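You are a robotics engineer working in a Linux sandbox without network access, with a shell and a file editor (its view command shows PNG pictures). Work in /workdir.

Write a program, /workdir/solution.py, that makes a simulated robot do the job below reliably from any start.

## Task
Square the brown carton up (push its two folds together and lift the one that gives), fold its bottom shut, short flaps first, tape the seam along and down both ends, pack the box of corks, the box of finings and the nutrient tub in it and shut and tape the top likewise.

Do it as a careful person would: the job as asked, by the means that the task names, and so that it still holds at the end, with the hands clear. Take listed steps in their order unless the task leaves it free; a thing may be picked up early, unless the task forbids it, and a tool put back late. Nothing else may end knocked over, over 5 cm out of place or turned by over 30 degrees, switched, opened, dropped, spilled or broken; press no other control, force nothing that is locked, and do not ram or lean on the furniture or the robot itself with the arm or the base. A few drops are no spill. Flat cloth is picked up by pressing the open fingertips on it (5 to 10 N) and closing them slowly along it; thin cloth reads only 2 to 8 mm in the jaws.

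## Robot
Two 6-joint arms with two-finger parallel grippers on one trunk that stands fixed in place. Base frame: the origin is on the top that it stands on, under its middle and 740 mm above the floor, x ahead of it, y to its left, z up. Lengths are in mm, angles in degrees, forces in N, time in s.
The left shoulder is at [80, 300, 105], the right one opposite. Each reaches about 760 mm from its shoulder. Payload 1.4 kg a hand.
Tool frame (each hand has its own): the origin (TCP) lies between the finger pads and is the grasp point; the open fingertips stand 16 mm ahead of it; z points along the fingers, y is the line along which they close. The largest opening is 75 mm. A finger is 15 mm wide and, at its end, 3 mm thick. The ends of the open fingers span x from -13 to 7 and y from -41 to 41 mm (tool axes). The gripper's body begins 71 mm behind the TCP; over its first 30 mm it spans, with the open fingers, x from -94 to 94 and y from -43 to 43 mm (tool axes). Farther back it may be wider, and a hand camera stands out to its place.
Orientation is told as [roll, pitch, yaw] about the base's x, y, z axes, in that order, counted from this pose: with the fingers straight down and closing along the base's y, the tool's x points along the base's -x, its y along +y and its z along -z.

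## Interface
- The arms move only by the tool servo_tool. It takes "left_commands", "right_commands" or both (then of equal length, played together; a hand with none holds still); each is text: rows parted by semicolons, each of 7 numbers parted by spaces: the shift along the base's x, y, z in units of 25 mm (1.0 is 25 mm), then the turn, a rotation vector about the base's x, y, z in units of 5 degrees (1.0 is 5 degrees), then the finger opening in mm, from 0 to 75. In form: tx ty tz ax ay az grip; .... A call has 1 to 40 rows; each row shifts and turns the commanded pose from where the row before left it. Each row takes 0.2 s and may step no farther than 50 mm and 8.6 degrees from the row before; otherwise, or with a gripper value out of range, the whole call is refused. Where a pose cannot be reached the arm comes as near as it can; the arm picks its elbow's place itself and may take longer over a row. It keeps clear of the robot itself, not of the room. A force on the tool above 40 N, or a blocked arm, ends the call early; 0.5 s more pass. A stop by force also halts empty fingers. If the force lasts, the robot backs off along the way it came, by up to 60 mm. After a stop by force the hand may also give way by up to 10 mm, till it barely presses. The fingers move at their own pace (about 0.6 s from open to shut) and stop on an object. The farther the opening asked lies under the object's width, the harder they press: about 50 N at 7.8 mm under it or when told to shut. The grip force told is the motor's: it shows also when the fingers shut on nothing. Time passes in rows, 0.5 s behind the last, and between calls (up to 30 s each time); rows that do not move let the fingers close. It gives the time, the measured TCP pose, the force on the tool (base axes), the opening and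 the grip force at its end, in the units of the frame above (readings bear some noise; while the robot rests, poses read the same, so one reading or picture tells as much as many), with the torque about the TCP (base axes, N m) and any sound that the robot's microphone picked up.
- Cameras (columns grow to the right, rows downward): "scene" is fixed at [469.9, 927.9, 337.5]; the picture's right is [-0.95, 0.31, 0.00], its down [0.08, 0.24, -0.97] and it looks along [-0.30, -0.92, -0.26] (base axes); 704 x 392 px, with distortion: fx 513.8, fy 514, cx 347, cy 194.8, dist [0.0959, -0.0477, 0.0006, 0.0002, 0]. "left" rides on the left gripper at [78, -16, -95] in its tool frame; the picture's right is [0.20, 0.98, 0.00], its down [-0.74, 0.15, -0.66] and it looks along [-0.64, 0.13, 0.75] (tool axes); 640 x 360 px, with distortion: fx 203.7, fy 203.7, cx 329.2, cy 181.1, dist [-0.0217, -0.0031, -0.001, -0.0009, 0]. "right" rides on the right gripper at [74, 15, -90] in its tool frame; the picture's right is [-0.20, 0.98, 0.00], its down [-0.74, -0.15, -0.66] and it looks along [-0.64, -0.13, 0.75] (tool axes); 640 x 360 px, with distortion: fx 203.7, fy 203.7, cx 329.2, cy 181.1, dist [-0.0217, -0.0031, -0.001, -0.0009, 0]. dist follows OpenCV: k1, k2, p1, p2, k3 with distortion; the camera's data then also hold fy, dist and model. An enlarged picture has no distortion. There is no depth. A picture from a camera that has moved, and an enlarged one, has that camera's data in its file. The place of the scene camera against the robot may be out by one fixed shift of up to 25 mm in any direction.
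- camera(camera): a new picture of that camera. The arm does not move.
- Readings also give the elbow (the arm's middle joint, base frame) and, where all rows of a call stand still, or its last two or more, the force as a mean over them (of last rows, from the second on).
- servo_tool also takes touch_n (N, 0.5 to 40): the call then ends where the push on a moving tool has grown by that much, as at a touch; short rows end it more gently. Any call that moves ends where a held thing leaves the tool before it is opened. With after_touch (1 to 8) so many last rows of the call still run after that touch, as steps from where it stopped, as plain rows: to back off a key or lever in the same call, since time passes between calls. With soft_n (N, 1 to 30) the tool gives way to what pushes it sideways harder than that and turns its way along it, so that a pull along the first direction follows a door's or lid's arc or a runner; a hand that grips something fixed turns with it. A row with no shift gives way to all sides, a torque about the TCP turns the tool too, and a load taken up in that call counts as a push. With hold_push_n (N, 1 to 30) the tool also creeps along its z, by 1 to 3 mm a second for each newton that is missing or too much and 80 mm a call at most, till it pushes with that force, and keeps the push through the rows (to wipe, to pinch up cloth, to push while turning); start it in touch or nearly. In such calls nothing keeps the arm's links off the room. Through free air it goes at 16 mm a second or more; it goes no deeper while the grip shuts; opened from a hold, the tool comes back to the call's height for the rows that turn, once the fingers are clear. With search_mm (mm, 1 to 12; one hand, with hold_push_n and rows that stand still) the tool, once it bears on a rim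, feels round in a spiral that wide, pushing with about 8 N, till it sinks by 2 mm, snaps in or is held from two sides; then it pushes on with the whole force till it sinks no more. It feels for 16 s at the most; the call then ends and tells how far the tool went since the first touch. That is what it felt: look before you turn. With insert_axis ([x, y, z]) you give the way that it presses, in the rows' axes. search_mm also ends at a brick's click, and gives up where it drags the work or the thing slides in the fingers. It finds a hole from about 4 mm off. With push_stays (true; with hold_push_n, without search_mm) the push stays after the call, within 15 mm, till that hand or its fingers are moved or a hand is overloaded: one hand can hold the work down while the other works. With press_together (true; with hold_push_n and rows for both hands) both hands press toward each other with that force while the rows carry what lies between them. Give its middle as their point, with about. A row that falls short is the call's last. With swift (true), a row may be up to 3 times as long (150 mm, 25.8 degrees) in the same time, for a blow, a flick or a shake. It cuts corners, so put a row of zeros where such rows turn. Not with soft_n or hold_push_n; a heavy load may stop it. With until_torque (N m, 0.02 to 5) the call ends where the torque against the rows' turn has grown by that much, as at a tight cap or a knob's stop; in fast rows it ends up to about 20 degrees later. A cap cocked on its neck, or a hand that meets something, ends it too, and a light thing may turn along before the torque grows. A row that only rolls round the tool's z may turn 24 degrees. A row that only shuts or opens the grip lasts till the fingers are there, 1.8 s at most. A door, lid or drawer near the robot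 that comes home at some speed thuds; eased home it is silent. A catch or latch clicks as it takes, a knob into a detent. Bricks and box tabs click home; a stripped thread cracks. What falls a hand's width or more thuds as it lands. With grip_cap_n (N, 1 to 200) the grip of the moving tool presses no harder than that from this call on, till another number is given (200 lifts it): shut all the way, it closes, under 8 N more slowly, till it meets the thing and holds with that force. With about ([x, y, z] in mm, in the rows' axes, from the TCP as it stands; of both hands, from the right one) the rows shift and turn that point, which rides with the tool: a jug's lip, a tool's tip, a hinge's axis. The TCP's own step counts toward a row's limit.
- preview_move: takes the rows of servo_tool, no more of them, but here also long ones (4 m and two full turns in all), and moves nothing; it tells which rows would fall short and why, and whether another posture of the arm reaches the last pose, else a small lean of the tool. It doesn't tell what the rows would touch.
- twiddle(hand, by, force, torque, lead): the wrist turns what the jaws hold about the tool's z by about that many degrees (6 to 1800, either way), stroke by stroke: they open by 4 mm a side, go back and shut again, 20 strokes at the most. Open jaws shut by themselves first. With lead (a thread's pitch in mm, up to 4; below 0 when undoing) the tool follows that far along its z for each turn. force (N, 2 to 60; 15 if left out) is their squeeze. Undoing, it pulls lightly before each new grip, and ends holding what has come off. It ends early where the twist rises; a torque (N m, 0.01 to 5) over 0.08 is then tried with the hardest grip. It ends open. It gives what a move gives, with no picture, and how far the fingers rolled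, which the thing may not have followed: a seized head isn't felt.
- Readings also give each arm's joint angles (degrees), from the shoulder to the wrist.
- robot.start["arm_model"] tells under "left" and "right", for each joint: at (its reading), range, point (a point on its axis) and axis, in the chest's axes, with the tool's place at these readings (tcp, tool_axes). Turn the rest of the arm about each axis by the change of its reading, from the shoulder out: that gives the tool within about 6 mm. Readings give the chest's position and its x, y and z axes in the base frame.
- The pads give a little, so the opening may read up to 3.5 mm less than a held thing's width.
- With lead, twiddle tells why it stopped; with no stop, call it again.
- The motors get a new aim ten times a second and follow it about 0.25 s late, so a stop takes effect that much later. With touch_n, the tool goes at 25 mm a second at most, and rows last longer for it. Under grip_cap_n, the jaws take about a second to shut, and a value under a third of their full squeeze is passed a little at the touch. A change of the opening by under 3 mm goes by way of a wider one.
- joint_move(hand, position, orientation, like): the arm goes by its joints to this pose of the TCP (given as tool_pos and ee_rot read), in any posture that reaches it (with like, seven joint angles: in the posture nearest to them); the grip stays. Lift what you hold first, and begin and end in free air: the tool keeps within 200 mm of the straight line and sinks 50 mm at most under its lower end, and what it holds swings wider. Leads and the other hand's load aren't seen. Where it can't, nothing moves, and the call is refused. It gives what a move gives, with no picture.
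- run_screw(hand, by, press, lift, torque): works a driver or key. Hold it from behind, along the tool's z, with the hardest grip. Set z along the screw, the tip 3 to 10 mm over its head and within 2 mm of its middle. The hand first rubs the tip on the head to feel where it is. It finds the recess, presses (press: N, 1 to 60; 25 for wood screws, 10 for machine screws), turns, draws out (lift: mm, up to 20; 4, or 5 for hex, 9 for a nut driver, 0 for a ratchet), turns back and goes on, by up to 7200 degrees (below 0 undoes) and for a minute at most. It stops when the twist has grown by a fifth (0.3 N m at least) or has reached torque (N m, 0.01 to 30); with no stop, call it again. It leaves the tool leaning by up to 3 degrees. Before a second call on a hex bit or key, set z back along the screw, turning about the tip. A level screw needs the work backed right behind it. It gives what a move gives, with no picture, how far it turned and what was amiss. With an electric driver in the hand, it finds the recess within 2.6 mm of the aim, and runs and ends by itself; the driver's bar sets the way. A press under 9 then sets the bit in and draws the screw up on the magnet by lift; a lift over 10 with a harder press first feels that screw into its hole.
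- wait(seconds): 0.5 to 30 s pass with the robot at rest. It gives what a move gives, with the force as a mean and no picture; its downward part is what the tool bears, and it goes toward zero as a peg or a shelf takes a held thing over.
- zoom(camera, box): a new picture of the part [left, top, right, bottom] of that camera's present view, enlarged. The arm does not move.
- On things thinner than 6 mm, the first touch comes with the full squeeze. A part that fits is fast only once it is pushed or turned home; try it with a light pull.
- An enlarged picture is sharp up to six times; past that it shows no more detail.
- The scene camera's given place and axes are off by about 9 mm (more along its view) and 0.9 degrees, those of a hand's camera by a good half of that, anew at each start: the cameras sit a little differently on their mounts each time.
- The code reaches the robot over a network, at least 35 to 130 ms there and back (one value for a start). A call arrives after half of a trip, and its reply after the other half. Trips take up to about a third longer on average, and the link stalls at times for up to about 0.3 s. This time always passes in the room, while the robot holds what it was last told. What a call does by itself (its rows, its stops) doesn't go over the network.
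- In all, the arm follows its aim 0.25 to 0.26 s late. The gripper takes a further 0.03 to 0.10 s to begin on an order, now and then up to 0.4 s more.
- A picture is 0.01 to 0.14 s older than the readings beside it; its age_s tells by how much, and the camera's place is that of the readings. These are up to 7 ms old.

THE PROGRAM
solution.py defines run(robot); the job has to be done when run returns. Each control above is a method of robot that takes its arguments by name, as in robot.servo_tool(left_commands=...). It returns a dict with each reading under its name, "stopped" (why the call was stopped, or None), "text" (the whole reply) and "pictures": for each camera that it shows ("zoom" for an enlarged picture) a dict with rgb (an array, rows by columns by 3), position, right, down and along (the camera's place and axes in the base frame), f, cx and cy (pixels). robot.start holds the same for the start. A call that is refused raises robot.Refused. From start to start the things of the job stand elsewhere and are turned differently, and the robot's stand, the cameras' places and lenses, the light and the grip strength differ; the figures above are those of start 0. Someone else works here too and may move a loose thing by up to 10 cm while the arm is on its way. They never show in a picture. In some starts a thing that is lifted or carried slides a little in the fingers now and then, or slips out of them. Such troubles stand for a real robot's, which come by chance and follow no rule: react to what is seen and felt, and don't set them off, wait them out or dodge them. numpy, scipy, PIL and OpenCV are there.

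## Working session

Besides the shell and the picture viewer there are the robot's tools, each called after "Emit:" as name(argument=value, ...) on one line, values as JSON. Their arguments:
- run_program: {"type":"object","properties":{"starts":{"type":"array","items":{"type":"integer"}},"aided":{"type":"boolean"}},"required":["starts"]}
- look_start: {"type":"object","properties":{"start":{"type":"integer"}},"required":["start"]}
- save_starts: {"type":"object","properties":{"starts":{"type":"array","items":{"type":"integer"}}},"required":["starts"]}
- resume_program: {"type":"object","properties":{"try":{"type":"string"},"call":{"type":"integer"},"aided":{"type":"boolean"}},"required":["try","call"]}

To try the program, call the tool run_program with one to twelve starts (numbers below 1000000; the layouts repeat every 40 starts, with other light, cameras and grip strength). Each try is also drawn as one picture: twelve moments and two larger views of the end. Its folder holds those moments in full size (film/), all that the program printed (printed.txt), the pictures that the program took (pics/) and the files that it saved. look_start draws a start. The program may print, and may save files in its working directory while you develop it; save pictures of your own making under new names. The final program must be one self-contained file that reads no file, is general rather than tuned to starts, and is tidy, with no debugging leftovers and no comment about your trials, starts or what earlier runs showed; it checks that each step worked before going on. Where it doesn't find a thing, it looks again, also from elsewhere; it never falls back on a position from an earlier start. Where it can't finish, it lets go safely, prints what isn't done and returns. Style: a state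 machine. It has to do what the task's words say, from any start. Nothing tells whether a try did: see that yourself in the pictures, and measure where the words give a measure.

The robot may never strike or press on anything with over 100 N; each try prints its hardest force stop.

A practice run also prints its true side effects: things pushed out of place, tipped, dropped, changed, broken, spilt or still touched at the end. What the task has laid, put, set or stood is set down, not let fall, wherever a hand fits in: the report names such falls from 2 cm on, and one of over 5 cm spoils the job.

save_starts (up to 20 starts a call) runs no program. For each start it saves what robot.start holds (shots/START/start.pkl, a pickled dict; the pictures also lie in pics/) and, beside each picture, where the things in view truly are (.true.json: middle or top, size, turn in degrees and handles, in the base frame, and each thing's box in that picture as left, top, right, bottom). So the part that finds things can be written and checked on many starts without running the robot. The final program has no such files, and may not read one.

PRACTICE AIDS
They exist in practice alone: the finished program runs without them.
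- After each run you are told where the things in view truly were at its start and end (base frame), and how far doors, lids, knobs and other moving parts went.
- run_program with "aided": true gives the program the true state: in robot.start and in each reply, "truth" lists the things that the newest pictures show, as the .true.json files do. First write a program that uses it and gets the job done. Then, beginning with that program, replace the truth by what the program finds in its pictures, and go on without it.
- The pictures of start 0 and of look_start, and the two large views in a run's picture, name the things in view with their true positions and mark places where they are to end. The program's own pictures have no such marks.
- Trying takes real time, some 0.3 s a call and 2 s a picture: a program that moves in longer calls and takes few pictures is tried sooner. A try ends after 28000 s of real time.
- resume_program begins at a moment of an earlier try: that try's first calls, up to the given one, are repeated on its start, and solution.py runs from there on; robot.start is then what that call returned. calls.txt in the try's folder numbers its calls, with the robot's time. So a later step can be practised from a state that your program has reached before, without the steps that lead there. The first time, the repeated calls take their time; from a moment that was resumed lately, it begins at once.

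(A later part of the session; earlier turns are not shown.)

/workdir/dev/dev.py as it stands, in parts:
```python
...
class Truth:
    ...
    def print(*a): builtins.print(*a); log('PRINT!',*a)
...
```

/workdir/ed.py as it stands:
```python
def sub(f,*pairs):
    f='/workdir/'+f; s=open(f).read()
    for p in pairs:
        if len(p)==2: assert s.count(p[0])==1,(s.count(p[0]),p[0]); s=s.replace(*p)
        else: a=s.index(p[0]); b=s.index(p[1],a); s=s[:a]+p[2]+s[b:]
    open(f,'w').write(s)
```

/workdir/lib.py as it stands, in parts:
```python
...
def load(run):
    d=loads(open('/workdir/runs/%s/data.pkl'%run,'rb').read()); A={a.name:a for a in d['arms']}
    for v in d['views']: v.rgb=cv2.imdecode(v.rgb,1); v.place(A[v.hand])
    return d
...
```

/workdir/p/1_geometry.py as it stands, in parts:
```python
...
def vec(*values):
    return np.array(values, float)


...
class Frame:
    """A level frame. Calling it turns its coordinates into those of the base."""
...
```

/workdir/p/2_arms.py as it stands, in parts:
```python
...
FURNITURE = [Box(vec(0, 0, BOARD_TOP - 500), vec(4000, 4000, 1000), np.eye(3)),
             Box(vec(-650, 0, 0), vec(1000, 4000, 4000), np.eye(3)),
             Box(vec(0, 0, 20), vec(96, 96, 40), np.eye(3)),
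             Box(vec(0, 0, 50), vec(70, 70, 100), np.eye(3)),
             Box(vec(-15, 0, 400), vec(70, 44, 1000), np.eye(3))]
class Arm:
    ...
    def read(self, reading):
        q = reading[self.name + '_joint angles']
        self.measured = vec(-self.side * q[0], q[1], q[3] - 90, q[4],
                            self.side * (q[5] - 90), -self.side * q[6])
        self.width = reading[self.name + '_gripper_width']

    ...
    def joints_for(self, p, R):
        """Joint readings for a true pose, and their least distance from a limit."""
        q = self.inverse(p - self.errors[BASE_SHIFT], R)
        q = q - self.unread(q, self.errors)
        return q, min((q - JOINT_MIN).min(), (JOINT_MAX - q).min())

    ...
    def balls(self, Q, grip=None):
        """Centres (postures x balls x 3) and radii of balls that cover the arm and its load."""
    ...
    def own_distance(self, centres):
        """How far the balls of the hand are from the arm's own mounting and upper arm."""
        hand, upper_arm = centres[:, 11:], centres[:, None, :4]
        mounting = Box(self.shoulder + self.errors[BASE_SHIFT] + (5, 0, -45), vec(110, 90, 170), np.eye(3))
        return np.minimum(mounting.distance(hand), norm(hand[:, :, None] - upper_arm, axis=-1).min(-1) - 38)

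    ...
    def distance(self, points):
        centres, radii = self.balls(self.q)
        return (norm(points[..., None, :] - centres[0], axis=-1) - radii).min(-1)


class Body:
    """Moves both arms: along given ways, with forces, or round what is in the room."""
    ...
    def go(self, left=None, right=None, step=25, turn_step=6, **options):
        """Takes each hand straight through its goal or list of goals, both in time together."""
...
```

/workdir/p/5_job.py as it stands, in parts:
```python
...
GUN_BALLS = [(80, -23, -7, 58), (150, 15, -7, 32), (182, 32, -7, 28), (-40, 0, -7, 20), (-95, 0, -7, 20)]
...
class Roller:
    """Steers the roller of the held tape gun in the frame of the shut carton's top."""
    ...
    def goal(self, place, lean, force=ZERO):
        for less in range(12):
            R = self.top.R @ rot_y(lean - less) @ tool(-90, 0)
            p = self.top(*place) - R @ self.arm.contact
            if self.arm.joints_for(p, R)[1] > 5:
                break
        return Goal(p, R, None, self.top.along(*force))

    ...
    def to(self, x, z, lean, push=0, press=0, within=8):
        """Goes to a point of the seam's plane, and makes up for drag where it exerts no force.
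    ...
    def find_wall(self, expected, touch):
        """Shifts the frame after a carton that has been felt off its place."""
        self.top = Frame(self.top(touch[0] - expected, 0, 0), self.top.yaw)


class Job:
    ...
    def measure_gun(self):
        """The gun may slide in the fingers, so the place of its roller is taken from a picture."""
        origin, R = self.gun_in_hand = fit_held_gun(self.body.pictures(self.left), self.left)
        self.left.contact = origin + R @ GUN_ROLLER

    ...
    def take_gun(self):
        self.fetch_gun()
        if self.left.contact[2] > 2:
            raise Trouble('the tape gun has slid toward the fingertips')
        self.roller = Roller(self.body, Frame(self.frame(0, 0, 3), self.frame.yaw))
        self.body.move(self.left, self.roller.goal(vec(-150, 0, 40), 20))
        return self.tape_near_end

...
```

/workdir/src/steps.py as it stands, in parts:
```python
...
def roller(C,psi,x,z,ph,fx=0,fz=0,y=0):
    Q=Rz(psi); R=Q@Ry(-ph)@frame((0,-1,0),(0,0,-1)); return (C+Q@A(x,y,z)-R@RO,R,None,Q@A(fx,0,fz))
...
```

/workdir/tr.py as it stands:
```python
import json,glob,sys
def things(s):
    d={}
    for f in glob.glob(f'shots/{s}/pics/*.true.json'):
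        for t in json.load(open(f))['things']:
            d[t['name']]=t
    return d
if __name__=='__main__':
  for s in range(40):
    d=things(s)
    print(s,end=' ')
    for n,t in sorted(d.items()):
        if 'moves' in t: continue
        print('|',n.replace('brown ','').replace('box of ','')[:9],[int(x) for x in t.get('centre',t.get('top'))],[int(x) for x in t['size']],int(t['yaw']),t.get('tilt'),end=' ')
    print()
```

```bash
cd /workdir && cat p/2_arms.py
```

```text
# --------------------------------------------------------------------------------------------
# The arms
# --------------------------------------------------------------------------------------------

JOINT_MIN = vec(-148, -88, -75, -88, -88, -118)
JOINT_MAX = vec(148, 118, 85, 88, 88, 118)
STIFFNESS = vec(80, 80, 80, 10, 10, 10)        # N m per radian
FLEX = vec(0, .04, .07, .15, .2, 0)            # unread give, degrees per N m
PLAY = vec(0, .04, .03, .05, .18, 0)           # unread backlash, degrees
FRICTION = vec(.35, .18, .24, .6, .8, .65)     # lag behind the command, degrees
LOAD_FRICTION = vec(.1, .1, .1, .3, .3, .3)    # further lag, degrees per N m
SAG = vec(0, 0, .22, 0, 0, 0)
LEVER = vec(7, 7, 6, 5.8, 5.8, 5.8)            # rough travel of the hand, mm per degree
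CAMERA_MOUNT = {'left': (vec(78, -16, -95.5), rot([-34.38, -28.08, 74.67])),
                'right': (vec(78, 16, -95), rot([-29.48, -36.15, 96.78]))}
PAD = vec(0, 0, 12)

# The errors of one arm's model, as they lie in one vector.
OFFSETS, CAMERA_SHIFT, CAMERA_TURN = slice(0, 6), slice(6, 9), slice(9, 12)
BASE_SHIFT, MORE_FLEX, MORE_PLAY, ERRORS = slice(12, 15), slice(15, 21), slice(21, 27), 27

BOARD_TOP = 12
FURNITURE = [Box(vec(0, 0, BOARD_TOP - 500), vec(4000, 4000, 1000), np.eye(3)),
             Box(vec(-650, 0, 0), vec(1000, 4000, 4000), np.eye(3)),
             Box(vec(0, 0, 20), vec(96, 96, 40), np.eye(3)),
             Box(vec(0, 0, 50), vec(70, 70, 100), np.eye(3)),
             Box(vec(-15, 0, 400), vec(70, 44, 1000), np.eye(3))]


class Arm:
    """Kinematics of one soft arm, and what it has been told so far."""

    def __init__(self, name, reading):
        self.name = name
        self.side = 1 if name == 'left' else -1
        self.shoulder = vec(60, 300 * self.side, 105)
        self.rest = Goal(vec(300, 320 * self.side, 220), tool(0, 55), 75)
        self.errors = np.zeros(ERRORS)
        self.grip = 75
        self.only_looks = False     # such an arm makes way for the other one
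        self.let_go()
        self.read(reading)
        self.restart()
        self.last_route = [self.q]

    def let_go(self):
        self.contact = PAD          # where the hand's force acts, in the tool frame
        self.mass, self.mass_centre = 0, ZERO
        self.held = []              # balls that cover what the hand carries

    def read(self, reading):
        q = reading[self.name + '_joint angles']
        self.measured = vec(-self.side * q[0], q[1], q[3] - 90, q[4],
                            self.side * (q[5] - 90), -self.side * q[6])
        self.width = reading[self.name + '_gripper_width']

    def restart(self):
        """Takes the place where the arm rests for the place where it is meant to be."""
        self.q = self.measured
        self.p, self.R = self.pose()
        self.aim = self.chain(self.q)[:2]
        self.force = ZERO
        self.drift = np.zeros(6)    # the way that each joint has moved last
        self.trim = np.zeros(6)

    def chain(self, q):
        """TCP, tool axes, and a point and an axis of each joint, by the nominal model."""
        p, R, points, axes = self.shoulder, np.eye(3), [], []
        links = ((0, 0, 0), (20, 0, 0), (0, 0, 264), (245, 0, 60), (74, 0, 0), (0, 0, 0))
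        for angle, link, axis in zip(q, links, (2, 1, 1, 1, 2, 0)):
            p = p + R @ link
            R = R @ (rot_x, rot_y, rot_z)[axis](angle)
            points.append(p)
            axes.append(R[:, axis])
        return p + R @ (166.3, 0, -44), R @ TOOL_AHEAD, np.array(points), np.array(axes)

    def inverse(self, p, R):
        wrist = p - R @ (44, 0, 166.3) - self.shoulder
        swing = bearing(wrist)
        M = rot_z(-swing) @ R
        pitch = np.arctan2(-M[2, 2], M[0, 2])
        out = np.hypot(wrist[0], wrist[1]) - 20 - 74 * np.cos(pitch)
        up = wrist[2] + 74 * np.sin(pitch)
        upper, fore = 264, np.hypot(245, 60)
        bend = np.arccos(np.clip((out**2 + up**2 - upper**2 - fore**2) / (2 * upper * fore), -1, 1))
        lift = np.arctan2(out, up) - np.arctan2(fore * np.sin(bend), upper + fore * np.cos(bend))
        elbow = bend - np.arctan2(245, 60)
        return np.r_[swing, np.degrees([lift, elbow, pitch - lift - elbow,
                                        np.arcsin(np.clip(M[1, 2], -1, 1)),
                                        np.arctan2(M[1, 0], M[1, 1])])]

    def weight_torque(self, q):
        """Torque on each joint that bears the arm's own weight, N m."""
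        _, R, P, axes = self.chain(q)
        centres = vec((P[1] + P[2]) / 2, (P[2] + P[3]) / 2, .25 * P[3] + .75 * P[4] + 45 * axes[4],
                      P[4] + 5 * R[:, 2], P[4] + 75 * R[:, 2])
        beyond = np.arange(1, 6) >= np.arange(6)[:, None]
        moment = np.einsum('jm,jmk->jk', beyond * vec(1.47, .98, .47, .4, .75), centres - P[:, None])
        return .00981 * (moment[:, 0] * axes[:, 1] - moment[:, 1] * axes[:, 0])

    def unread(self, q, errors):
        """How far the joints truly stand from their readings."""
        torque = self.weight_torque(q)
        return (errors[OFFSETS] + (FLEX + errors[MORE_FLEX]) * torque
                + (PLAY + errors[MORE_PLAY]) * np.tanh(torque / .1))

    def pose(self, q=None, errors=None):
        """True TCP and tool axes at some joint readings, by default the present ones."""
        q = self.measured if q is None else q
        errors = self.errors if errors is None else errors
        p, R = self.chain(q + self.unread(q, errors))[:2]
        return p + errors[BASE_SHIFT], R

    def where(self, point=FINGERTIP):
        p, R = self.pose()
        return p + R @ point

    def mount(self, errors=None):
        errors = self.errors if errors is None else errors
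        p, R = CAMERA_MOUNT[self.name]
        return p + errors[CAMERA_SHIFT], rot(errors[CAMERA_TURN]) @ R

    def camera_pose(self, q=None, errors=None):
        (p, R), (place, axes) = self.pose(q, errors), self.mount(errors)
        return p + R @ place, R @ axes

    def joints_for(self, p, R):
        """Joint readings for a true pose, and their least distance from a limit."""
        q = self.inverse(p - self.errors[BASE_SHIFT], R)
        q = q - self.unread(q, self.errors)
        return q, min((q - JOINT_MIN).min(), (JOINT_MAX - q).min())

    def leaning(self, place, R, point=ZERO, grip=None, force=ZERO):
        """The goal with a point of the tool at a place, leant outward as far as reach demands."""
        axis = unit(np.cross(place - self.shoulder, UP))
        for angle in range(0, 60, 2):
            leant = rot(angle * axis) @ R
            if self.joints_for(place - leant @ point, leant)[1] > 6:
                break
        return Goal(place - leant @ point, leant, grip, force)

    def above(self, goal, height):
        return self.leaning(goal.p + height * UP, goal.R, grip=goal.grip)

    def aim_for(self, q, force):
        """The pose to command so that the soft joints get to q and exert a force there."""
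        self.drift = np.clip(self.drift + (q - self.q) / .25, -1, 1)
        self.q = q
        p, R, points, axes = self.chain(q)

        def torque_of(point, push):
            return (np.cross(p + R @ point - points, push) * axes).sum(1) / 1000

        # The robot takes itself for blocked where its command lies too far beyond the hand.
        pushing = torque_of(self.contact, force)
        give = norm(self.chain(q + np.degrees(pushing / STIFFNESS))[0] - p)
        pushing *= 29 / max(29, give - 5 * norm(force))
        torque = pushing + torque_of(self.mass_centre, 9.81 * self.mass * UP)
        lag = FRICTION + LOAD_FRICTION * np.abs(self.weight_torque(q) - torque)
        q = q + np.degrees(torque / STIFFNESS) + FLEX * torque + self.drift * lag - SAG + self.trim
        return self.chain(np.clip(q, JOINT_MIN + .5, JOINT_MAX - .5))[:2]

    def balls(self, Q, grip=None):
        """Centres (postures x balls x 3) and radii of balls that cover the arm and its load."""
        Q = np.atleast_2d(Q) + self.errors[OFFSETS]
        centres, radii = [], []

        def turn(joint, axis):
            return rot(np.outer(Q[:, joint], np.eye(3)[axis]))

        def cover(balls):
            balls = vec(*balls)
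            centres.append(p[:, None] + np.einsum('nij,kj->nki', R, balls[:, :3]))
            radii.append(balls[:, 3])

        R = turn(0, 2)
        p, R = self.shoulder + self.errors[BASE_SHIFT] + R @ (20, 0, 0), R @ turn(1, 1)
        cover([(0, 0, z, 38) for z in (110, 160, 210, 264)])
        p, R = p + R @ (0, 0, 264), R @ turn(2, 1)
        cover([(x, 0, 60, 36) for x in (45, 95, 145, 195, 245)])
        p, R = p + R @ (245, 0, 60), R @ turn(3, 1)
        cover([(74, 0, 60, 42), (35, 0, 35, 35)])
        p, R = p + R @ (74, 0, 0), R @ turn(4, 2) @ turn(5, 0)
        cover([(x, 0, 0, 34) for x in (-10, 30, 65)])
        p, R = p + R @ (166.3, 0, -44), R @ TOOL_AHEAD
        grip = self.grip if grip is None else grip
        jaw, slide, stalk = grip / 2, 25 + .375 * grip, -16 * self.side
        finger = ((0, jaw, 10, 6), (-4, jaw + 2, -3, 7), (-16, jaw + 2, -6, 7), (-4, jaw + 5, -17, 10),
                  (-26, jaw + 5, -18, 10), (-10, jaw + 10, -35, 17), (-40, jaw + 10, -35, 17),
                  (-75, jaw + 12, -50, 18), (-10, slide, -62, 20), (-45, slide, -62, 20),
                  (-76, slide, -62, 20))
        cover([(x, side * y, z, r) for side in (1, -1) for x, y, z, r in finger]
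              + [(-10, 0, -65, 20), (-76, 0, -65, 20), (88, stalk, -105, 19),
                 (55, stalk, -108, 10), (25, stalk, -108, 10)] + self.held)
        return np.concatenate(centres, 1), np.concatenate(radii)

    def own_distance(self, centres):
        """How far the balls of the hand are from the arm's own mounting and upper arm."""
        hand, upper_arm = centres[:, 11:], centres[:, None, :4]
        mounting = Box(self.shoulder + self.errors[BASE_SHIFT] + (5, 0, -45), vec(110, 90, 170), np.eye(3))
        return np.minimum(mounting.distance(hand), norm(hand[:, :, None] - upper_arm, axis=-1).min(-1) - 38)

    def can_reach(self, goal):
        q, margin = self.joints_for(goal.p, goal.R)
        centres, radii = self.balls(q)
        return margin > 4 and (self.own_distance(centres) - radii[11:]).min() > 5

    def distance(self, points):
        centres, radii = self.balls(self.q)
        return (norm(points[..., None, :] - centres[0], axis=-1) - radii).min(-1)


class Body:
    """Moves both arms: along given ways, with forces, or round what is in the room."""

    def __init__(self, robot):
        self.robot = robot
        self.left, self.right = self.arms = Arm('left', robot.start), Arm('right', robot.start)
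        self.obstacles = {}
        self.last_sound = ''

    def other(self, arm):
        return self.right if arm is self.left else self.left

    def call(self, control, **arguments):
        try:
            reply = getattr(self.robot, control)(**arguments)
        except self.robot.Refused as refusal:
            raise Trouble(f'{control} was refused: {refusal}') from refusal
        if 'left_tool_pos' in reply:
            for arm in self.arms:
                arm.read(reply)
        for line in reply['text'].splitlines():
            if line.startswith('heard'):
                self.last_sound = line.split()[-1]
        return reply

    def wait(self, seconds):
        self.call('wait', seconds=seconds)

    def play(self, paths, hold=0, **options):
        """Runs the arms through lists of (joints, opening, force), one row for each."""
        count = max(len(path) for path in paths.values()) + hold
        rows = {arm: [] for arm in paths}
        for i in range(count):
            steps = {}
            for arm, path in paths.items():
                q, grip, force = path[min(i, len(path) - 1)]
                (p0, R0), (p, R) = arm.aim, arm.aim_for(q, force)
                steps[arm] = (p - p0) / 25, turn_of(R @ R0.T) / 5, grip
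                arm.aim, arm.only_looks = (p, R), False
            parts = 1 + int(max(max(norm(s) / 1.95, norm(t) / 1.7) for s, t, _ in steps.values()))
            for arm, (shift, turn, grip) in steps.items():
                row = ' '.join(f'{v:.5f}' for v in (*shift / parts, *turn / parts, grip))
                rows[arm] += [row] * parts
        for i in range(0, max(map(len, rows.values())), 40):
            commands = {arm.name + '_commands': ';'.join(rows[arm][i:i + 40]) for arm in paths}
            reply = self.call('servo_tool', **commands, **options)
            if reply['stopped'] or 'out of reach' in reply['text']:
                self.take_stock(paths)
                raise Trouble(f"a move ended early ({reply['stopped'] or 'out of reach'})")

    def take_stock(self, stopped):
        """A stop resets the commands of both hands; one that had no part in it presses on."""
        for arm in self.arms:
            task = Goal(arm.p, arm.R, arm.grip, arm.force)
            arm.restart()
            angles = Rotation.from_matrix(arm.aim[1] @ rot_y(180)).as_euler('xyz', degrees=True)
            self.call('joint_move', hand=arm.name, position=arm.aim[0].tolist(), orientation=angles.tolist())
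            if arm not in stopped and task.force.any():
                self.go_one(arm, task)

    def settle(self, arm):
        """Nudges the joints against their friction till the hand is where it is meant to be."""
        for _ in range(4):
            if norm(arm.pose()[0] - arm.p) < 2.5:
                break
            miss = np.clip(arm.q - arm.measured, -1, 1)
            arm.trim = arm.trim + miss * (miss * arm.drift > .8 * abs(miss))
            arm.drift = np.clip(arm.drift + miss / .1, -1, 1)
            self.play({arm: [(arm.q, arm.grip, arm.force)]})

    def go(self, left=None, right=None, step=25, turn_step=6, **options):
        """Takes each hand straight through its goal or list of goals, both in time together."""
        ways = {arm: way if isinstance(way, list) else [way]
                for arm, way in zip(self.arms, (left, right)) if way is not None}
        paths = {arm: [] for arm in ways}
        last = {arm: Goal(arm.p, arm.R, arm.grip, arm.force) for arm in ways}
        for k in range(max(map(len, ways.values()))):
            legs, count = {}, 1
            for arm, way in ways.items():
                a = last[arm]
                b = last[arm] = Goal(*(old if new is None else new
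                                       for old, new in zip(a, way[min(k, len(way) - 1)])))
                legs[arm] = a, b, turn_of(b.R @ a.R.T)
                count = max(count, norm(b.p - a.p) / step, norm(legs[arm][2]) / turn_step,
                            norm(b.force - a.force) / 3)
            for arm, (a, b, turn) in legs.items():
                for t in np.linspace(0, 1, int(count + 1.999))[1:]:
                    q, margin = arm.joints_for(a.p + (b.p - a.p) * t, rot(turn * t) @ a.R)
                    if margin < -10:
                        raise Trouble(f'the {arm.name} hand cannot reach {b.p.round()}')
                    paths[arm].append((q, b.grip, a.force + (b.force - a.force) * t))
        for arm, goal in last.items():
            arm.p, arm.R, arm.grip, arm.force = goal
        self.play(paths, **options)

    def go_both(self, pairs, **options):
        self.go([left for left, _ in pairs], [right for _, right in pairs], **options)

    def go_one(self, arm, way, **options):
        self.go(**{arm.name: way}, **options)

    def clearance(self, arm, Q, grip=None, ignore=(), table=True):
        """For each posture, the least gap between the arm and anything else."""
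        X, radii = arm.balls(Q, grip)
        boxes = FURNITURE[0 if table else 1:] + [
            box for name, box in self.obstacles.items() if name not in ignore]
        gap = np.min([box.distance(X) for box in boxes] + [self.other(arm).distance(X) - 15], 0)
        gap[:, 11:] = np.minimum(gap[:, 11:], arm.own_distance(X) + 5)
        return (gap - radii).min(1)

    def route(self, arm, end, berth):
        """Postures between which the joints can run straight without meeting anything."""
        start = arm.q
        at_start, at_end = self.clearance(arm, [start, end]) - 3

        def span(a, b):
            return norm((a - b) * LEVER, axis=-1)

        def free(a, b):
            Q = np.linspace(a, b, int(span(a, b) / 18) + 2)
            needed = np.minimum(at_start + .1 * span(Q, start), at_end + .1 * span(Q, end))
            return (self.clearance(arm, Q) > np.minimum(berth, needed)).all()

        if free(start, end):
            return [start, end]
        chance = np.random.default_rng(0)
        stops = (start + (end - start) * chance.uniform(0, 1, (400, 1)).round(1)
                 + chance.normal(0, 1, (400, 6)) * chance.uniform(3, 35, (400, 1)))
        stops = np.clip(stops, (-100, -50, -65, -80, -75, -110), (100, 99, 77, 80, 75, 110))
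        stops = stops[self.clearance(arm, stops) > berth]
        stops = stops[np.argsort(span(stops, start) + span(stops, end))]
        firsts, lasts = [], []
        for stop in (*stops[:40], *arm.last_route, *stops[40:150]):
            is_first, is_last = free(start, stop), free(stop, end)
            if is_first and is_last:
                return [start, stop, end]
            firsts += [stop] * int(is_first)
            lasts += [stop] * int(is_last)
            for a, b in ([(stop, b) for b in lasts[:6] if is_first]
                         + [(a, stop) for a in firsts[:6] if is_last]):
                if free(a, b):
                    return [start, a, b, end]
        return None

    def move(self, arm, goal):
        """Takes a hand through free air to a goal, round whatever is in its way."""
        end, margin = arm.joints_for(goal.p, goal.R)
        if margin < -5:
            raise Trouble(f'the {arm.name} hand cannot reach {goal.p.round()}')
        grip = arm.grip if goal.grip is None else goal.grip
        arm.grip = min(arm.grip, grip)
        other, (centres, radii) = self.other(arm), arm.balls(end)
        crowded = other.only_looks and (other.distance(centres) - radii).min() < 35
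        stops = None if crowded else self.route(arm, end, 22)
        if not stops and other.only_looks:
            arm.only_looks = False
            self.move(other, other.rest)
            stops = self.route(arm, end, 22)
        stops, path = stops or self.route(arm, end, 8), []
        if not stops:
            raise Trouble(f'there is no free way for the {arm.name} arm')
        for a, b in zip(stops, stops[1:]):
            path += [(q, arm.grip, ZERO) for q in np.linspace(a, b, int(norm((b - a) * LEVER) / 45) + 2)[:-1]]
        path += [(end + (path[-1][0] - end) * share, grip, ZERO) for share in (.45, .15, .04, 0)]
        arm.p, arm.R, arm.grip, arm.force = goal.p, goal.R, grip, ZERO
        arm.trim, arm.last_route = np.zeros(6), stops
        self.play({arm: path[1:]})

    def pictures(self, *arms):
        self.wait(.5)
        return [View(self.call('camera', camera=arm.name)['pictures'][arm.name], arm, self.other(arm))
                for arm in arms]

    def face(self, arm, eye, target):
        """Brings a hand's camera to or near a place, with a target in the free part of its view."""
        place, axes = arm.mount()
        for spread in (20, 50, 100):
            options = []
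            for shift, aside, roll in itertools.product(
                    np.random.default_rng(0).normal(0, spread, (12, 3)), (0, -15, 15, -35, 35), range(0, 360, 15)):
                sight = unit(target - eye - shift)
                R = (tool(bearing(sight), -np.degrees(np.arcsin(sight[2])), roll)
                     @ rot_y(aside) @ rot_x(-12) @ axes.T)
                goal = Goal(eye + shift - R @ place, R, 75)
                q, margin = arm.joints_for(goal.p, R)
                if margin > 5 and abs(q[4]) < 75:
                    options.append((norm(shift) + abs(aside) + .06 * norm((q - arm.q) * LEVER), q, goal))
            for _, q, goal in sorted(options, key=lambda option: option[0]):
                if self.clearance(arm, q, 75)[0] > 25:
                    self.move(arm, goal)
                    arm.only_looks = True
                    return
        raise Trouble(f'the {arm.name} camera cannot be brought to {eye.round()}')
```

```bash
cd /workdir && cat lg.py tl.sh; cat dry.py | head -120; cat ed.py
```

```text
#!/usr/bin/env python3
"""lg.py RUN [FROM TO [regex]] : log lines of calls; without range the states and prints"""
import sys,re,glob
for f in sorted(glob.glob('/workdir/runs/%s/log.txt'%sys.argv[1].replace(':','*start'))):
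    n=0; o=[]
    for l in open(f):
        w=l.split(); m=re.match(r'(== | +)(\d+) ',l); n=int(m[2]) if m else n
        if len(sys.argv)<3:
            if w and w[0]=='==' and w[2] not in('check_carton','make_room','fold_longs','seek_all'): o.append(w[2]+':'+w[1])
            elif 'PRINT!' in l or 'CRASH' in l: o.append('[%s]'%l[7:].strip().split(': ',1)[-1][:50])
        elif int(sys.argv[2])<=n<=int(sys.argv[3]) and re.search(sys.argv[4] if len(sys.argv)>4 else '',l):
            print(re.sub(r' (bb|fb|lb|rb|lw|rw)=(90|8[5-9])|:\d{3,4}| real.*| f\([-\d ]+\)(?= [|R])','',' '.join(w))[:190])
    if o: print(f.split('/')[-2],' '.join(o))
#!/bin/bash
# tl.sh RUNDIR REGEX [N] : compact log lines
grep -E "$2" runs/$1/log.txt | sed -E 's/ [a-z]{2}=(90|8[5-9]|[-0-9]{1}\b)//g; s/:[0-9]{3,4}//; s/ w[0-9.]+//g; s/ r\([-0-9 ]+\)//g; s/ real.*//; s/tape_//; s/ +/ /g' | cut -c1-170 | head -${3:-60}
# kinematic dry run of solution.py on a start: arms go exactly where told, things are where expected
import os,pickle,sys,json
sys.path.insert(0,'/workdir'); os.chdir('/workdir'); from tr import things
s=sys.argv[1]; T={k.replace('brown carton ',''):v for k,v in things(s).items()}
src=open('/workdir/solution.py').read(); os.makedirs('/tmp/dry%s'%s,exist_ok=True); os.chdir('/tmp/dry%s'%s); open('log.txt','w'); exec(compile(src,'/workdir/solution.py','exec'))
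st=pickle.load(open('/workdir/shots/%s/start.pkl'%s,'rb')); st.update(text='',stopped=None)
class Fake:
    Refused=KeyError; start=st
    def __getattr__(s,n): return lambda **k: st
def read(a,r,_read=Arm.read):
    if not hasattr(a,'q'): return _read(a,r)
    a.measured=a.q
    if a.grip>0: a.width=a.grip
    elif not a.held:
        a.width=2; j=D.job
        for n,b in j.items.items():
            if b.distance(a.p)<3: a.width=b.size[np.abs(a.R[:,1]@b.R).argmax()] if n!=TUB else 50
        if norm(j.gun(*GUN_GRASP)-a.p)<9: a.width=22
Arm.read=read; calibrate=lambda *a: True; flush=keep=lambda:0; Body.pictures=lambda *a:[]
class V: truth=T
T.setdefault('packing board',dict(centre=[335,-13,6],size=[860,330,12],yaw=89)); bc=T['packing board']['centre']
T.setdefault('red tape gun',dict(centre=[bc[0],bc[1]+313,41],yaw=-176))
for n in ITEMS: T.setdefault(n,dict(centre=[170,bc[1]-300,40],yaw=80,tilt=0))
rng=np.random.default_rng(int(s)); J=float(sys.argv[2]) if len(sys.argv)>2 else 0
jit=lambda F: Frame(F.origin+J*vec(*rng.uniform(-10,10,2),0),F.yaw+J*rng.uniform(-4,4))
find_board=lambda v: Truth().board([V]); find_item=lambda v,name,floors,hint=None: D.job.items[name] if hint is not None else SEEN.get(name) or Truth().item(name,[V]); SEEN={}; find_flap=lambda v,c,f: c.folded(far=90); find_gun=lambda v: D.job.gun or Truth().gun([V])
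find_flat=lambda v: Carton(*Truth().lying([V]),OPEN); refit_item=lambda v,n,b: Match(1,b); fit_level=lambda s,v,f,r: Match(1,(*f.origin[:2],f.yaw))
fit_held_gun=lambda v,a: D.job.gun_in_hand; carton_stays=lambda *a: True; contents=lambda *a: ITEMS; bare_spots=lambda *a: 0
def find_carton(v,frames):
    c=D.job.destination
    if D.entered[-2]=='fold_bottom_shorts' or D.state=='bend_far_flap': c=c._replace(flaps=SHORTS_IN)
    return c._replace(frame=jit(c.frame)) if D.state=='check_carton' else c
if os.path.exists('/workdir/seen/%s.pkl'%s): SEEN=loads(open('/workdir/seen/%s.pkl'%s,'rb').read())
import builtins
run(Fake()); L=open('log.txt').read().split('\n')
builtins.print(s,'calls',D.n,D.state,'; '.join(dict((l.split()[1].split(':')[0]+l.split('|')[1].split()[0],l.split()[1]+' '+l.split('|')[1].strip()) for l in L if '|' in l and __import__('re').search('OWN!. -|HIT!|IK!|LOW!|NEAR!-',l)).values())[:400])
if 'CRASH' in ''.join(L[-6:]): builtins.print('\n'.join(L[-14:]))
def sub(f,*pairs):
    f='/workdir/'+f; s=open(f).read()
    for p in pairs:
        if len(p)==2: assert s.count(p[0])==1,(s.count(p[0]),p[0]); s=s.replace(*p)
        else: a=s.index(p[0]); b=s.index(p[1],a); s=s[:a]+p[2]+s[b:]
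    open(f,'w').write(s)
```

```bash
cd /workdir && ls runs | tail -25 | tr '\n' ' '; ls runs/061_start1054 | head -20 | tr '\n' ' '; sed -n '/def tape_near_end/,/return self.tape_seam/p' runs/061_start1054/solution.py 2>/dev/null; ./tl.sh 064_start2000 'near_end' 40
```

```text
060_start1003 060_start1005 060_start1015 061_start1040 061_start1042 061_start1047 061_start1048 061_start1049 061_start1051 061_start1054 061_start1056 061_start1075 061_start1079 062_start2000 062_start2002 062_start2007 062_start2008 062_start2009 062_start2010 062_start2011 062_start2019 062_start2025 062_start2026 063_start2000 064_start2000 calls.txt data.pkl film film.png log.txt pics printed.txt solution.py z0135.jpg z0155.jpg z0175.jpg z0205.jpg z0227.jpg z0246.jpg z0267.jpg z0289.jpg z0357.jpg z0366.jpg z0388.jpg z0465.jpg     def tape_near_end(self):
        body, roller = self.body, self.roller
        body.go(right=Goal(force=-19 * UP))
        body.go(left=roller.goal(vec(-144, 0, -50), 20), step=12)
        self.measure_gun()
        roller.to(-140, -56, 20, within=4)
        roller.to(-128, -56, 20)
        roller.to(-123, -56, 20, push=3)
        for z in (-56, -43, -29, -16):
            roller.to(-122, z, 20, push=6)
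        self.measure_gun()
        roller.find_wall(-123, roller.to(-122, -12, 20, push=2))
        roller.to(-123, -2, 20, push=1.5)
        roller.to(-122, 11, 20, within=4)
        roller.to(-113, 15, 20, within=5)
        roller.to(-104, 15, 20, within=5)
        return self.tape_seam
== 294 near_end t=624
 295 near_end R(382 60 187) e(-2 -5 -12) F(0 0 -23) f(1 -1 21) | C(312 57 138) y16 
 296 near_end L(177 20 136) e(-3 2 -6) | C(312 57 138) y16 
 299 near_end L(183 20 134) e(0 1 -2) | C(312 57 138) y16 
 300 near_end L(184 22 135) e(-11 0 -3) | C(312 57 138) y16 
 301 near_end L(184 22 135) e(-17 -1 -3) | C(312 57 138) y16 
 302 near_end L(184 22 135) e(-25 -1 -3) | C(312 57 138) y16 
 303 near_end L(183 23 136) e(-32 -1 -3) | C(312 57 138) y16 
 304 near_end L(186 23 136) e(-35 0 -3) F(3 1 0) f(-9 0 -6) R(381 60 187) e(-2 -5 -12) F(-1 0 -23) f(5 1 24) | C(312 57 138) y16 
 305 near_end L(188 23 137) e(-34 1 -2) F(6 2 0) f(-12 0 -5) R(381 60 187) e(-3 -5 -13) F(-2 -1 -23) f(4 -1 20) | C(312 57 138) y16 
 306 near_end L(194 19 151) e(-28 -1 0) F(6 2 0) f(-9 1 -7) | C(312 57 138) y16 
 307 near_end L(196 22 161) e(-26 0 -3) F(6 2 0) f(-9 -1 -7) | C(312 57 138) y16 rip 
 308 near_end L(197 25 172) e(-25 2 -7) F(6 2 0) f(-9 -1 -8) | C(312 57 138) y16 
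 311 near_end L(196 25 178) e(-26 3 -7) F(2 1 0) f(-5 0 -8) R(382 60 187) e(-1 -5 -12) F(-1 0 -23) f(4 1 23) | C(313 57 138) y16 rip 
 312 near_end L(198 19 193) e(-21 0 -4) F(1 0 0) f(-3 1 -6) R(381 60 187) e(-2 -4 -12) F(-1 0 -23) f(4 0 23) | C(313 57 138) y16 
 313 near_end L(214 21 208) e(-5 -1 0) R(383 60 186) e(-1 -5 -13) F(0 0 -23) f(0 -2 20) | C(312 57 138) y16 
 314 near_end L(208 23 207) e(-3 -1 2) | C(312 57 138) y16 
 315 near_end L(202 22 205) e(-3 -2 3) | C(312 57 138) y16 
 316 near_end L(208 25 207) e(-3 -2 1) | C(312 57 138) y16 
 317 near_end L(216 28 209) e(-3 -3 4) | C(312 57 138) y16 
== 406 near_end t=836
 407 near_end R(367 72 188) e(-7 -6 -12) F(0 0 -23) f(2 0 23) | C(309 58 138) y17 
 408 near_end L(173 17 134) e(-2 3 -8) | C(309 58 138) y17 
 411 near_end L(179 16 131) e(0 0 -5) | C(309 58 138) y17 
 412 near_end L(179 15 133) e(-1 0 -5) | C(309 58 138) y17 
 413 near_end L(181 19 136) e(-10 1 -4) | C(309 58 138) y17 
 414 near_end L(182 19 137) e(-15 1 -4) | C(309 58 138) y17 
 415 near_end L(182 18 137) e(-21 -1 -3) | C(309 58 138) y17 
 416 near_end L(182 18 137) e(-25 -1 -3) | C(309 58 138) y17 
 417 near_end L(185 19 137) e(-32 -2 -2) F(3 1 0) f(-9 -2 -7) R(367 72 186) e(-7 -6 -13) F(-1 0 -23) f(3 1 22) | C(309 58 138) y17 
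 418 near_end L(186 19 137) e(-32 -1 -2) F(6 2 0) f(-11 -2 -6) R(366 72 187) e(-8 -5 -12) F(-2 -1 -23) f(3 0 23) | C(309 58 138) y17 
 419 near_end L(192 17 151) e(-26 -2 -1) F(6 2 0) f(-9 1 -8) | C(309 58 138) y17 
 420 near_end L(195 19 161) e(-23 -1 -3) F(6 2 0) f(-9 -2 -8) | C(309 58 138) y17 rip 
 421 near_end L(196 22 172) e(-22 2 -7) F(6 2 0) f(-9 -2 -9) | C(309 58 138) y17 
 424 near_end L(194 22 179) e(-24 2 -6) F(2 1 0) f(-4 0 -7) R(367 72 187) e(-7 -5 -12) F(-1 0 -23) f(4 2 23) | C(309 58 138) y17 rip 
 425 near_end L(195 17 192) e(-21 -1 -4) F(1 0 0) f(-3 1 -7) R(368 72 187) e(-6 -5 -13) F(-1 0 -23) f(0 0 21) | C(309 58 138) y17 
 426 near_end L(209 18 209) e(-7 -2 1) R(368 72 186) e(-7 -6 -13) F(0 0 -23) f(2 0 22) | C(309 58 138) y17 
 427 near_end L(205 20 207) e(-3 -2 2) | C(309 58 138) y17 
 428 near_end L(198 19 204) e(-5 -3 2) | C(309 58 138) y17 
 429 near_end L(203 24 207) e(-7 -2 2) | C(309 58 138) y17 
```

```bash
cd /workdir && for s in 1054 1075 1079; do ./tl.sh 061_start$s 'near_end' 34 | cut -c1-110 | grep -v "^==" | awk 'NR>2 && NR<11 || NR>19 && NR<27'; echo; done; diff <(sed -n '/^class Roller/,/^class Job/p' runs/061_start1054/solution.py) <(sed -n '/^class Roller/,/^class Job/p' p/5_job.py)
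```

```text
 310 near_end L(180 26 138) e(0 0 2) | C(316 53 138) y10 
 311 near_end L(188 28 134) e(-3 0 -1) | C(316 53 138) y10 
 312 near_end L(194 29 139) e(-4 0 3) F(3 1 0) f(-6 1 -7) | C(316 53 138) y10 
 313 near_end L(209 27 143) e(11 -2 9) F(6 1 0) f(-5 -1 -2) | C(327 52 138) y12 
 314 near_end L(210 30 150) e(12 -2 7) F(6 1 0) f(-6 -2 -8) | C(328 52 138) y12 rip 
 315 near_end L(209 33 161) e(12 0 5) F(6 1 0) f(-6 0 -8) | C(328 52 138) y12 rip 
 316 near_end L(210 33 175) e(12 1 4) F(6 1 0) f(-5 1 -8) | C(328 52 138) y12 rip 
 319 near_end L(207 32 180) e(9 0 5) F(2 0 0) f(-1 1 -7) | C(329 52 138) y12 
 560 near_end L(212 30 65) e(8 1 5) F(6 1 0) f(-8 -1 -3) | C(331 53 64) y10 
 561 near_end L(213 33 74) e(9 3 3) F(6 1 0) f(-5 -2 -7) | C(331 54 64) y11 rip, snap, rip 
 562 near_end L(213 33 85) e(9 3 -1) F(6 1 0) f(-4 0 -7) | C(331 54 64) y11 rip 
 563 near_end L(214 33 99) e(9 4 -2) F(6 1 0) f(-4 -1 -8) | C(331 54 64) y11 rip 
 566 near_end L(212 31 108) e(7 3 1) F(2 0 0) f(-2 1 -8) | C(332 54 64) y11 
 567 near_end L(216 30 122) e(5 1 6) F(1 0 0) f(-4 0 -6) | C(332 54 64) y11 
 568 near_end L(219 31 128) e(8 0 3) | C(332 54 64) y11 

 311 near_end L(179 20 136) e(0 -1 0) | C(316 49 138) y10 
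 312 near_end L(187 22 137) e(-3 -2 1) | C(316 49 138) y10 
 313 near_end L(191 24 137) e(-6 -1 2) F(3 1 0) f(-6 0 -6) | C(316 50 138) y10 
 314 near_end L(208 23 141) e(10 -2 7) F(6 1 0) f(-6 0 -6) | lw=91 C(327 49 138) y12 
 315 near_end L(208 26 147) e(11 -1 3) F(6 1 0) f(-6 -1 -8) | lw=91 C(328 50 138) y12 rip 
 316 near_end L(209 27 162) e(11 -1 3) F(6 1 0) f(-5 0 -8) | lw=91 C(328 50 138) y12 rip 
 317 near_end L(209 27 178) e(12 -1 5) F(6 1 0) f(-4 0 -8) | lw=91 C(328 50 138) y12 rip 
 320 near_end L(207 29 179) e(9 1 3) F(2 0 0) f(-2 1 -7) | lw=91 C(329 50 138) y12 
 732 near_end L(215 23 66) e(4 -3 6) F(6 1 0) f(-7 1 -6) | C(339 47 64) y11 
 733 near_end L(217 27 73) e(5 -1 3) F(6 1 0) f(-4 -2 -8) | C(340 47 64) y11 rip 
 734 near_end L(217 28 87) e(5 0 2) F(6 1 0) f(-4 -2 -9) | C(340 47 64) y11 rip 
 735 near_end L(217 29 100) e(6 1 1) F(6 1 0) f(-5 0 -7) | C(340 47 64) y11 
 738 near_end L(215 25 107) e(4 -1 3) F(2 0 0) f(-2 1 -6) | C(341 47 64) y11 
 739 near_end L(216 28 113) e(-3 -1 0) F(1 0 0) f(-4 1 -7) | C(341 47 64) y11 
 740 near_end L(218 28 128) e(-2 0 0) | C(341 47 64) y11 

 297 near_end L(181 24 139) e(-1 0 3) | C(318 53 138) y10 
 298 near_end L(190 25 137) e(-4 -1 2) | C(318 53 138) y10 
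 299 near_end L(193 27 137) e(-8 -1 3) F(3 1 0) f(-6 -1 -6) | C(319 53 139) y10 
 300 near_end L(210 26 141) e(8 -2 7) F(6 1 0) f(-6 0 -6) | C(331 52 138) y12 
 301 near_end L(210 29 146) e(8 -1 3) F(6 1 0) f(-6 -1 -8) | C(331 53 138) y12 rip 
 302 near_end L(210 30 160) e(9 0 1) F(6 1 0) f(-6 1 -7) | C(331 53 138) y12 rip 
 303 near_end L(211 30 175) e(10 0 1) F(6 1 0) f(-6 0 -8) | C(332 53 138) y12 rip 
 306 near_end L(211 28 182) e(9 -2 4) F(2 0 0) f(-1 2 -7) | C(332 53 138) y12 
 525 near_end L(204 23 64) e(-1 -2 4) F(6 1 0) f(-8 0 -4) | C(326 50 64) y10 
 526 near_end L(214 23 75) e(9 -3 3) F(6 1 0) f(-4 -2 -7) | C(333 50 64) y12 rip 
 527 near_end L(215 25 86) e(9 -2 1) F(6 1 0) f(-5 -2 -8) | C(333 50 64) y11 rip 
 528 near_end L(215 25 101) e(10 -2 1) F(6 1 0) f(-4 -2 -6) | C(334 51 64) y11 rip 
 531 near_end L(212 25 110) e(7 -3 5) F(2 0 0) f(-3 0 -6) | C(334 51 64) y11 
 532 near_end L(212 27 113) e(0 -2 1) F(1 0 0) f(-4 0 -7) | C(334 51 64) y11 
 533 near_end L(214 26 131) e(1 -2 4) | C(334 51 64) y11 

20c20,24
<         """Goes to a point of the seam's plane, and makes up for drag where it exerts no force."""
---
>         """Goes to a point of the seam's plane, and makes up for drag where it exerts no force.
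> 
>         A push away from the robot would slide the carton, so the right hand meets it.
>         """
>         against = self.top.along(-.4 * max(push, 0), 0, self.body.right.force[2])
23c27,28
<             self.body.go(left=self.goal(vec(x, 0, z) + self.trim, lean, vec(push, 0, -press)), step=5)
---
>             self.body.go(self.goal(vec(x, 0, z) + self.trim, lean, vec(push, 0, -press)),
>                          Goal(force=against) if norm(against - self.body.right.force) > .1 else None, step=5)
25c30
<             self.trim = np.clip(self.trim + .6 * miss * free, -20, 20)
---
>             self.trim = np.clip(self.trim + np.clip(.6 * miss * free, -7, 7), -20, 20)
28c33
<         if np.abs(miss).max() > 25:
---
>         if (np.abs(miss) > (40, 25, 30)).any():
```

```bash
cd /workdir && cat lib.py | head -40; cat > /tmp/t1.py <<'E'
import numpy as np,pickle
src=''.join(open('/workdir/p/%s'%f).read() for f in ('1_geometry.py','2_arms.py','3_cameras.py','4_sight.py','5_job.py'))
exec(src)
st=pickle.load(open('/workdir/shots/0/start.pkl','rb'))
class F: start=st
b=Body(F()); a=b.left; a.contact=vec(185,37,-7); a.held=GUN_BALLS; a.grip=22
for zt in (194,120):
  for yaw in (6,18):
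    r=Roller(b,Frame((305,52,zt),yaw))
    o=[]
    for lean in (-10,0,5,10,20):
        g=r.goal(vec(-144,0,-56),lean); q,m=a.joints_for(g.p,g.R); X,rad=a.balls(q)
        o.append('%d: m%.0f own%.0f fur%.0f q5=%.0f'%(lean,m,(a.own_distance(X)-rad[11:]).min(),min((bx.distance(X)-rad).min() for bx in FURNITURE[1:]),q[4]))
    print(zt,yaw,' | '.join(o))
E
OMP_NUM_THREADS=1 python3 /tmp/t1.py
```

```text
import pickle,time,glob,sys,os
exec(compile(''.join(open(f).read() for f in sorted(glob.glob('/workdir/p/*.py'))),'all','exec')); TRUTH=[]; exec(open('/workdir/dev/dev.py').read())
class R0: start=pickle.load(open('/workdir/shots/11/start.pkl','rb'))
B=Body(R0)
def load(run):
    d=loads(open('/workdir/runs/%s/data.pkl'%run,'rb').read()); A={a.name:a for a in d['arms']}
    for v in d['views']: v.rgb=cv2.imdecode(v.rgb,1); v.place(A[v.hand])
    return d
def show(ims,cols=2,scale=1,out='/workdir/pics/a.png'):
    ims=[cv2.resize(np.clip(i if i.ndim==3 else np.dstack([i]*3),0,255).astype(np.uint8),None,fx=scale,fy=scale,interpolation=cv2.INTER_AREA if scale<1 else cv2.INTER_CUBIC) for i in ims]
    h=max(i.shape[0] for i in ims); w=max(i.shape[1] for i in ims); W=np.zeros((h*-(-len(ims)//cols),w*cols,3),np.uint8)
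    for k,i in enumerate(ims): W[k//cols*h:,k%cols*w:][:i.shape[0],:i.shape[1]]=i
    cv2.imwrite(out,W[...,::-1])
def rect(v,o,ex,ey,w,h,s=2):
    a,b=np.meshgrid(np.arange(-w/2,w/2,1/s),np.arange(-h/2,h/2,1/s)); P=o+a[...,None]*ex+b[...,None]*ey
    uv=v.project(P).astype(np.float32); return cv2.remap(v.rgb,uv[...,0],uv[...,1],cv2.INTER_CUBIC)
def groups(d):
    G=[]
    for v in d['views']:
        if G and G[-1][-1].state==v.state and v.n-G[-1][-1].n<=(7 if v.state[:5] in ("check","surve") else 3): G[-1].append(v)
        else: G.append([v])
    return G
def true_frame(vs,yaw=10):
    p,R,a,c=truth_pose(merged(vs)); return Frame((*c[:2],189 if c[2]>100 else 114.8),yaw+wrap(bearing(R[:,1])-yaw,180))
log=lambda *a:0
def runs(*pat): return sorted(os.path.basename(os.path.dirname(f)) for p in pat for f in glob.glob('/workdir/runs/%s*/data.pkl'%p))
def crop(v,c,size=70,px=100,im=None):
    d=unit(c-v.eye); ex=unit(np.cross(d,UP)); w=copy.copy(v); w.rgb=v.rgb if im is None else im
    return rect(w,c,ex,np.cross(d,ex),2*size,2*size,px/2/size)[:px,:px]
def seen(v,c,m=12):
    u,w=v.project(c).astype(int); return m<u<640-m and m<w<360-m and v.clear[w,u] and (c-v.eye)@v.R[:,2]>0
def draw(shape,views):
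    o=[]
    for v in views:
        im=v.rgb.copy()
        for _,sn in shape.seen_in([v]):
            for u in v.project(shape.points[sn]): cv2.circle(im,tuple(int(round(x)) for x in u),1,(0,255,255),-1)
        o.append(im)
    return o
194 6 -10: m34 own134 fur7 q5=1 | 0: m36 own139 fur25 q5=-18 | 5: m38 own141 fur34 q5=-27 | 10: m41 own142 fur44 q5=-34 | 20: m42 own144 fur49 q5=-46
194 18 -10: m43 own177 fur3 q5=23 | 0: m44 own177 fur33 q5=9 | 5: m44 own177 fur42 q5=2 | 10: m44 own176 fur52 q5=-6 | 20: m45 own173 fur71 q5=-20
120 6 -10: m22 own111 fur7 q5=1 | 0: m25 own110 fur25 q5=-18 | 5: m26 own110 fur35 q5=-27 | 10: m26 own109 fur45 q5=-34 | 20: m27 own109 fur43 q5=-46
120 18 -10: m25 own145 fur2 q5=23 | 0: m27 own146 fur33 q5=9 | 5: m27 own145 fur42 q5=2 | 10: m27 own142 fur52 q5=-6 | 20: m27 own137 fur70 q5=-20
```

```bash
cd /workdir && python3 - <<'E'
from ed import sub
sub('p/5_job.py',("""        body.go(left=roller.goal(vec(-144, 0, -50), 20), step=12)
""","        self.measure_gun()\n        roller.find_wall(-123","""        body.go(left=roller.goal(vec(-144, 0, -50), 6), step=12)
        self.measure_gun()
        roller.to(-138, -56, 6, within=4)
        roller.to(-128, -56, 6, push=1.5)
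        roller.to(-123, -56, 6, push=3)
        for z, lean in ((-56, 6), (-43, 6), (-29, 10), (-16, 15)):
            roller.to(-122, z, lean, push=6.5)
"""),("roller.goal(vec(-150, 0, 40), 20))","roller.goal(vec(-150, 0, 40), 12))"))
E
./lg.py 062:2008; ./lg.py 062:2008 130 330 '==|PRINT|REF|found|item' | head -50; cat runs/062_start2008/printed.txt | head -20
```

```text
062_start2008 survey:0 [the nutrient tub does not seem to be where it was] recover:119 [joint_move was refused: it found no way there; not] recover:192 [a move ended early (out of reach)] recover:253 [a move ended early (out of reach)] recover:313 [a move ended early (out of reach)] recover:374 [a move ended early (out of reach)] recover:434 [a move ended early (out of reach)] recover:495 [STOPPED at recover]
# find_item box of corks (245 -322 27) y-179 t0 s0.66 0s
# find_item box of finings (83 -18 21) y96 t88 s0.55 0s
# find_item nutrient tub (304 -130 44) y0 t0 s0.64 0s
== 172 make_room t=282
# refit_item 0.64 d(1 2 0) s0.64 0s
# refit_item 0.60 d(0 0 0) s0.64 0s
== 185 make_room t=306
# refit_item 0.61 d(-1 4 0) s0.64 0s
PRINT! make_room: joint_move was refused: it found no way there; nothing moved
== 192 recover t=313
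== 199 seek_all t=333
# find_item box of corks (245 -323 27) y0 t1 s0.68 0s
# find_item box of finings (84 -18 21) y97 t88 s0.58 0s
# find_item nutrient tub (335 -326 34) y0 t1 s0.69 0s
== 245 make_room t=412
# refit_item 0.61 d(0 2 0) s0.69 0s
PRINT! make_room: a move ended early (out of reach)
== 253 recover t=427
== 260 seek_all t=447
# find_item box of corks (245 -323 27) y0 t1 s0.64 0s
# find_item box of finings (83 -17 21) y96 t89 s0.60 0s
# find_item nutrient tub (335 -325 33) y0 t1 s0.65 0s
== 306 make_room t=528
# refit_item 0.58 d(0 2 0) s0.65 0s
PRINT! make_room: a move ended early (out of reach)
== 313 recover t=539
== 320 seek_all t=555
make_room: the nutrient tub does not seem to be where it was
make_room: joint_move was refused: it found no way there; nothing moved
make_room: a move ended early (out of reach)
make_room: a move ended early (out of reach)
make_room: a move ended early (out of reach)
make_room: a move ended early (out of reach)
make_room: a move ended early (out of reach)
STOPPED at recover
```

```bash
cd /workdir && cat > /tmp/t2.py <<'E'
import sys; sys.path.insert(0,'/workdir')
from tr import things
for s in range(40):
    T=things(str(s)); o=[]
    for n,v in T.items():
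        if any(k in n for k in('cork','fining','tub')): o.append('%s(%d %d %d) y%d t%d'%(n.split()[-1][:3],*v['centre'],v['yaw'],v.get('tilt',0)))
    if any(float(v['centre'][0])<135 for n,v in T.items() if any(k in n for k in('cork','fining','tub'))) or len(o)<3: print(s,' '.join(o))
E
python3 /tmp/t2.py
```

```text
5 fin(345 -98 40) y-74 t0 tub(465 -60 44) y5 t0
7 cor(289 -248 37) y57 t0 tub(290 -102 44) y178 t0
8 cor(221 -16 37) y28 t0 fin(82 -17 18) y-84 t90 tub(219 -147 44) y99 t0
9 cor(510 -173 31) y88 t19 tub(391 -195 44) y150 t0
10 cor(264 -85 37) y166 t0 fin(129 -108 36) y47 t13 tub(350 -195 44) y-117 t0
26 cor(175 -180 37) y-135 t0 fin(93 -55 18) y-99 t90 tub(320 -69 44) y122 t0
29 cor(117 -53 30) y-99 t15 fin(386 -103 40) y46 t0 tub(173 105 44) y-7 t0
35 cor(225 -147 37) y73 t0 fin(372 -139 40) y95 t0 tub(98 11 24) y-92 t89
38 cor(353 -77 37) y176 t0 fin(125 -111 18) y97 t90 tub(475 -180 44) y-153 t0
```

```bash
cd /workdir && grep -nE "^ *(18[5-9]|19[0-2]|24[5-9]|25[0-3]) " runs/062_start2008/log.txt | cut -c1-420; sed -n '186,192p' runs/062_start2008/calls.txt | cut -c1-200; ./lg.py 062:2008 108 119 | head -20
```

```text
98:  185 set_aside:1542 R(344 -324 110) e(3 -3 0) r(0 0 0) w65.1 | lw=2 C(331 157 14) y-3  
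100:  186 reach_for:1463 R(82 -27 87) e(0 0 -1) r(0 0 0) w75.0 | lw=2 C(331 157 14) y-3  
103:  191 reach_for:1466 R(82 -27 84) e(0 0 0) r(0 0 0) w75.0 | lw=2 C(331 157 14) y-3  
135:  247 reach_for:1463 R(81 -23 91) e(-2 4 2) r(1 0 -1) w75.0 | lw=2 C(331 157 14) y-3  
138:  252 reach_for:1466 R(81 -22 91) e(0 0 0) r(0 0 0) w75.0 | lw=2 C(331 157 14) y-3  
186 310.5 s servo_tool
187 311.6 s wait
188 311.7 s camera
189 312.6 s servo_tool
190 313.5 s joint_move
191 313.8 s zoom
192 315.4 s wait
108 pick R(223 -11 123) e(0 3 -2) r(0 0 0) w46.9 | lw=2 C(331 157 14) y-3
109 set_aside R(252 -323 111) e(1 -1 -2) r(0 0 0) w46.9 | lw=2 C(331 157 14) y-3
110 set_aside R(248 -323 28) e(-2 -1 1) r(0 0 0) w46.9 | lw=2 C(331 157 14) y-3 OWN!r 12
111 set_aside R(250 -323 26) e(0 -1 -1) r(0 0 0) w62.8 | lw=2 C(331 157 14) y-3 OWN!r 12
112 set_aside R(253 -323 96) e(2 -1 -1) r(-1 0 0) w62.8 | lw=2 C(331 157 14) y-3 OWN!r 14
== 112 make_room t=178
113 reach_for R(220 -145 125) e(-1 1 0) r(0 0 0) w75.0 | lw=2 C(331 157 14) y-3
# refit_item 0.73 d(-1 0 0) s0.60 0s
116 reach_for R(220 -145 88) e(0 1 0) r(0 0 0) w72.0 | lw=2 C(331 157 14) y-3
# refit_item 0.12 d(-9 -19 0) s0.60 0s
PRINT! make_room: the nutrient tub does not seem to be where it was
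== 119 recover t=186
```

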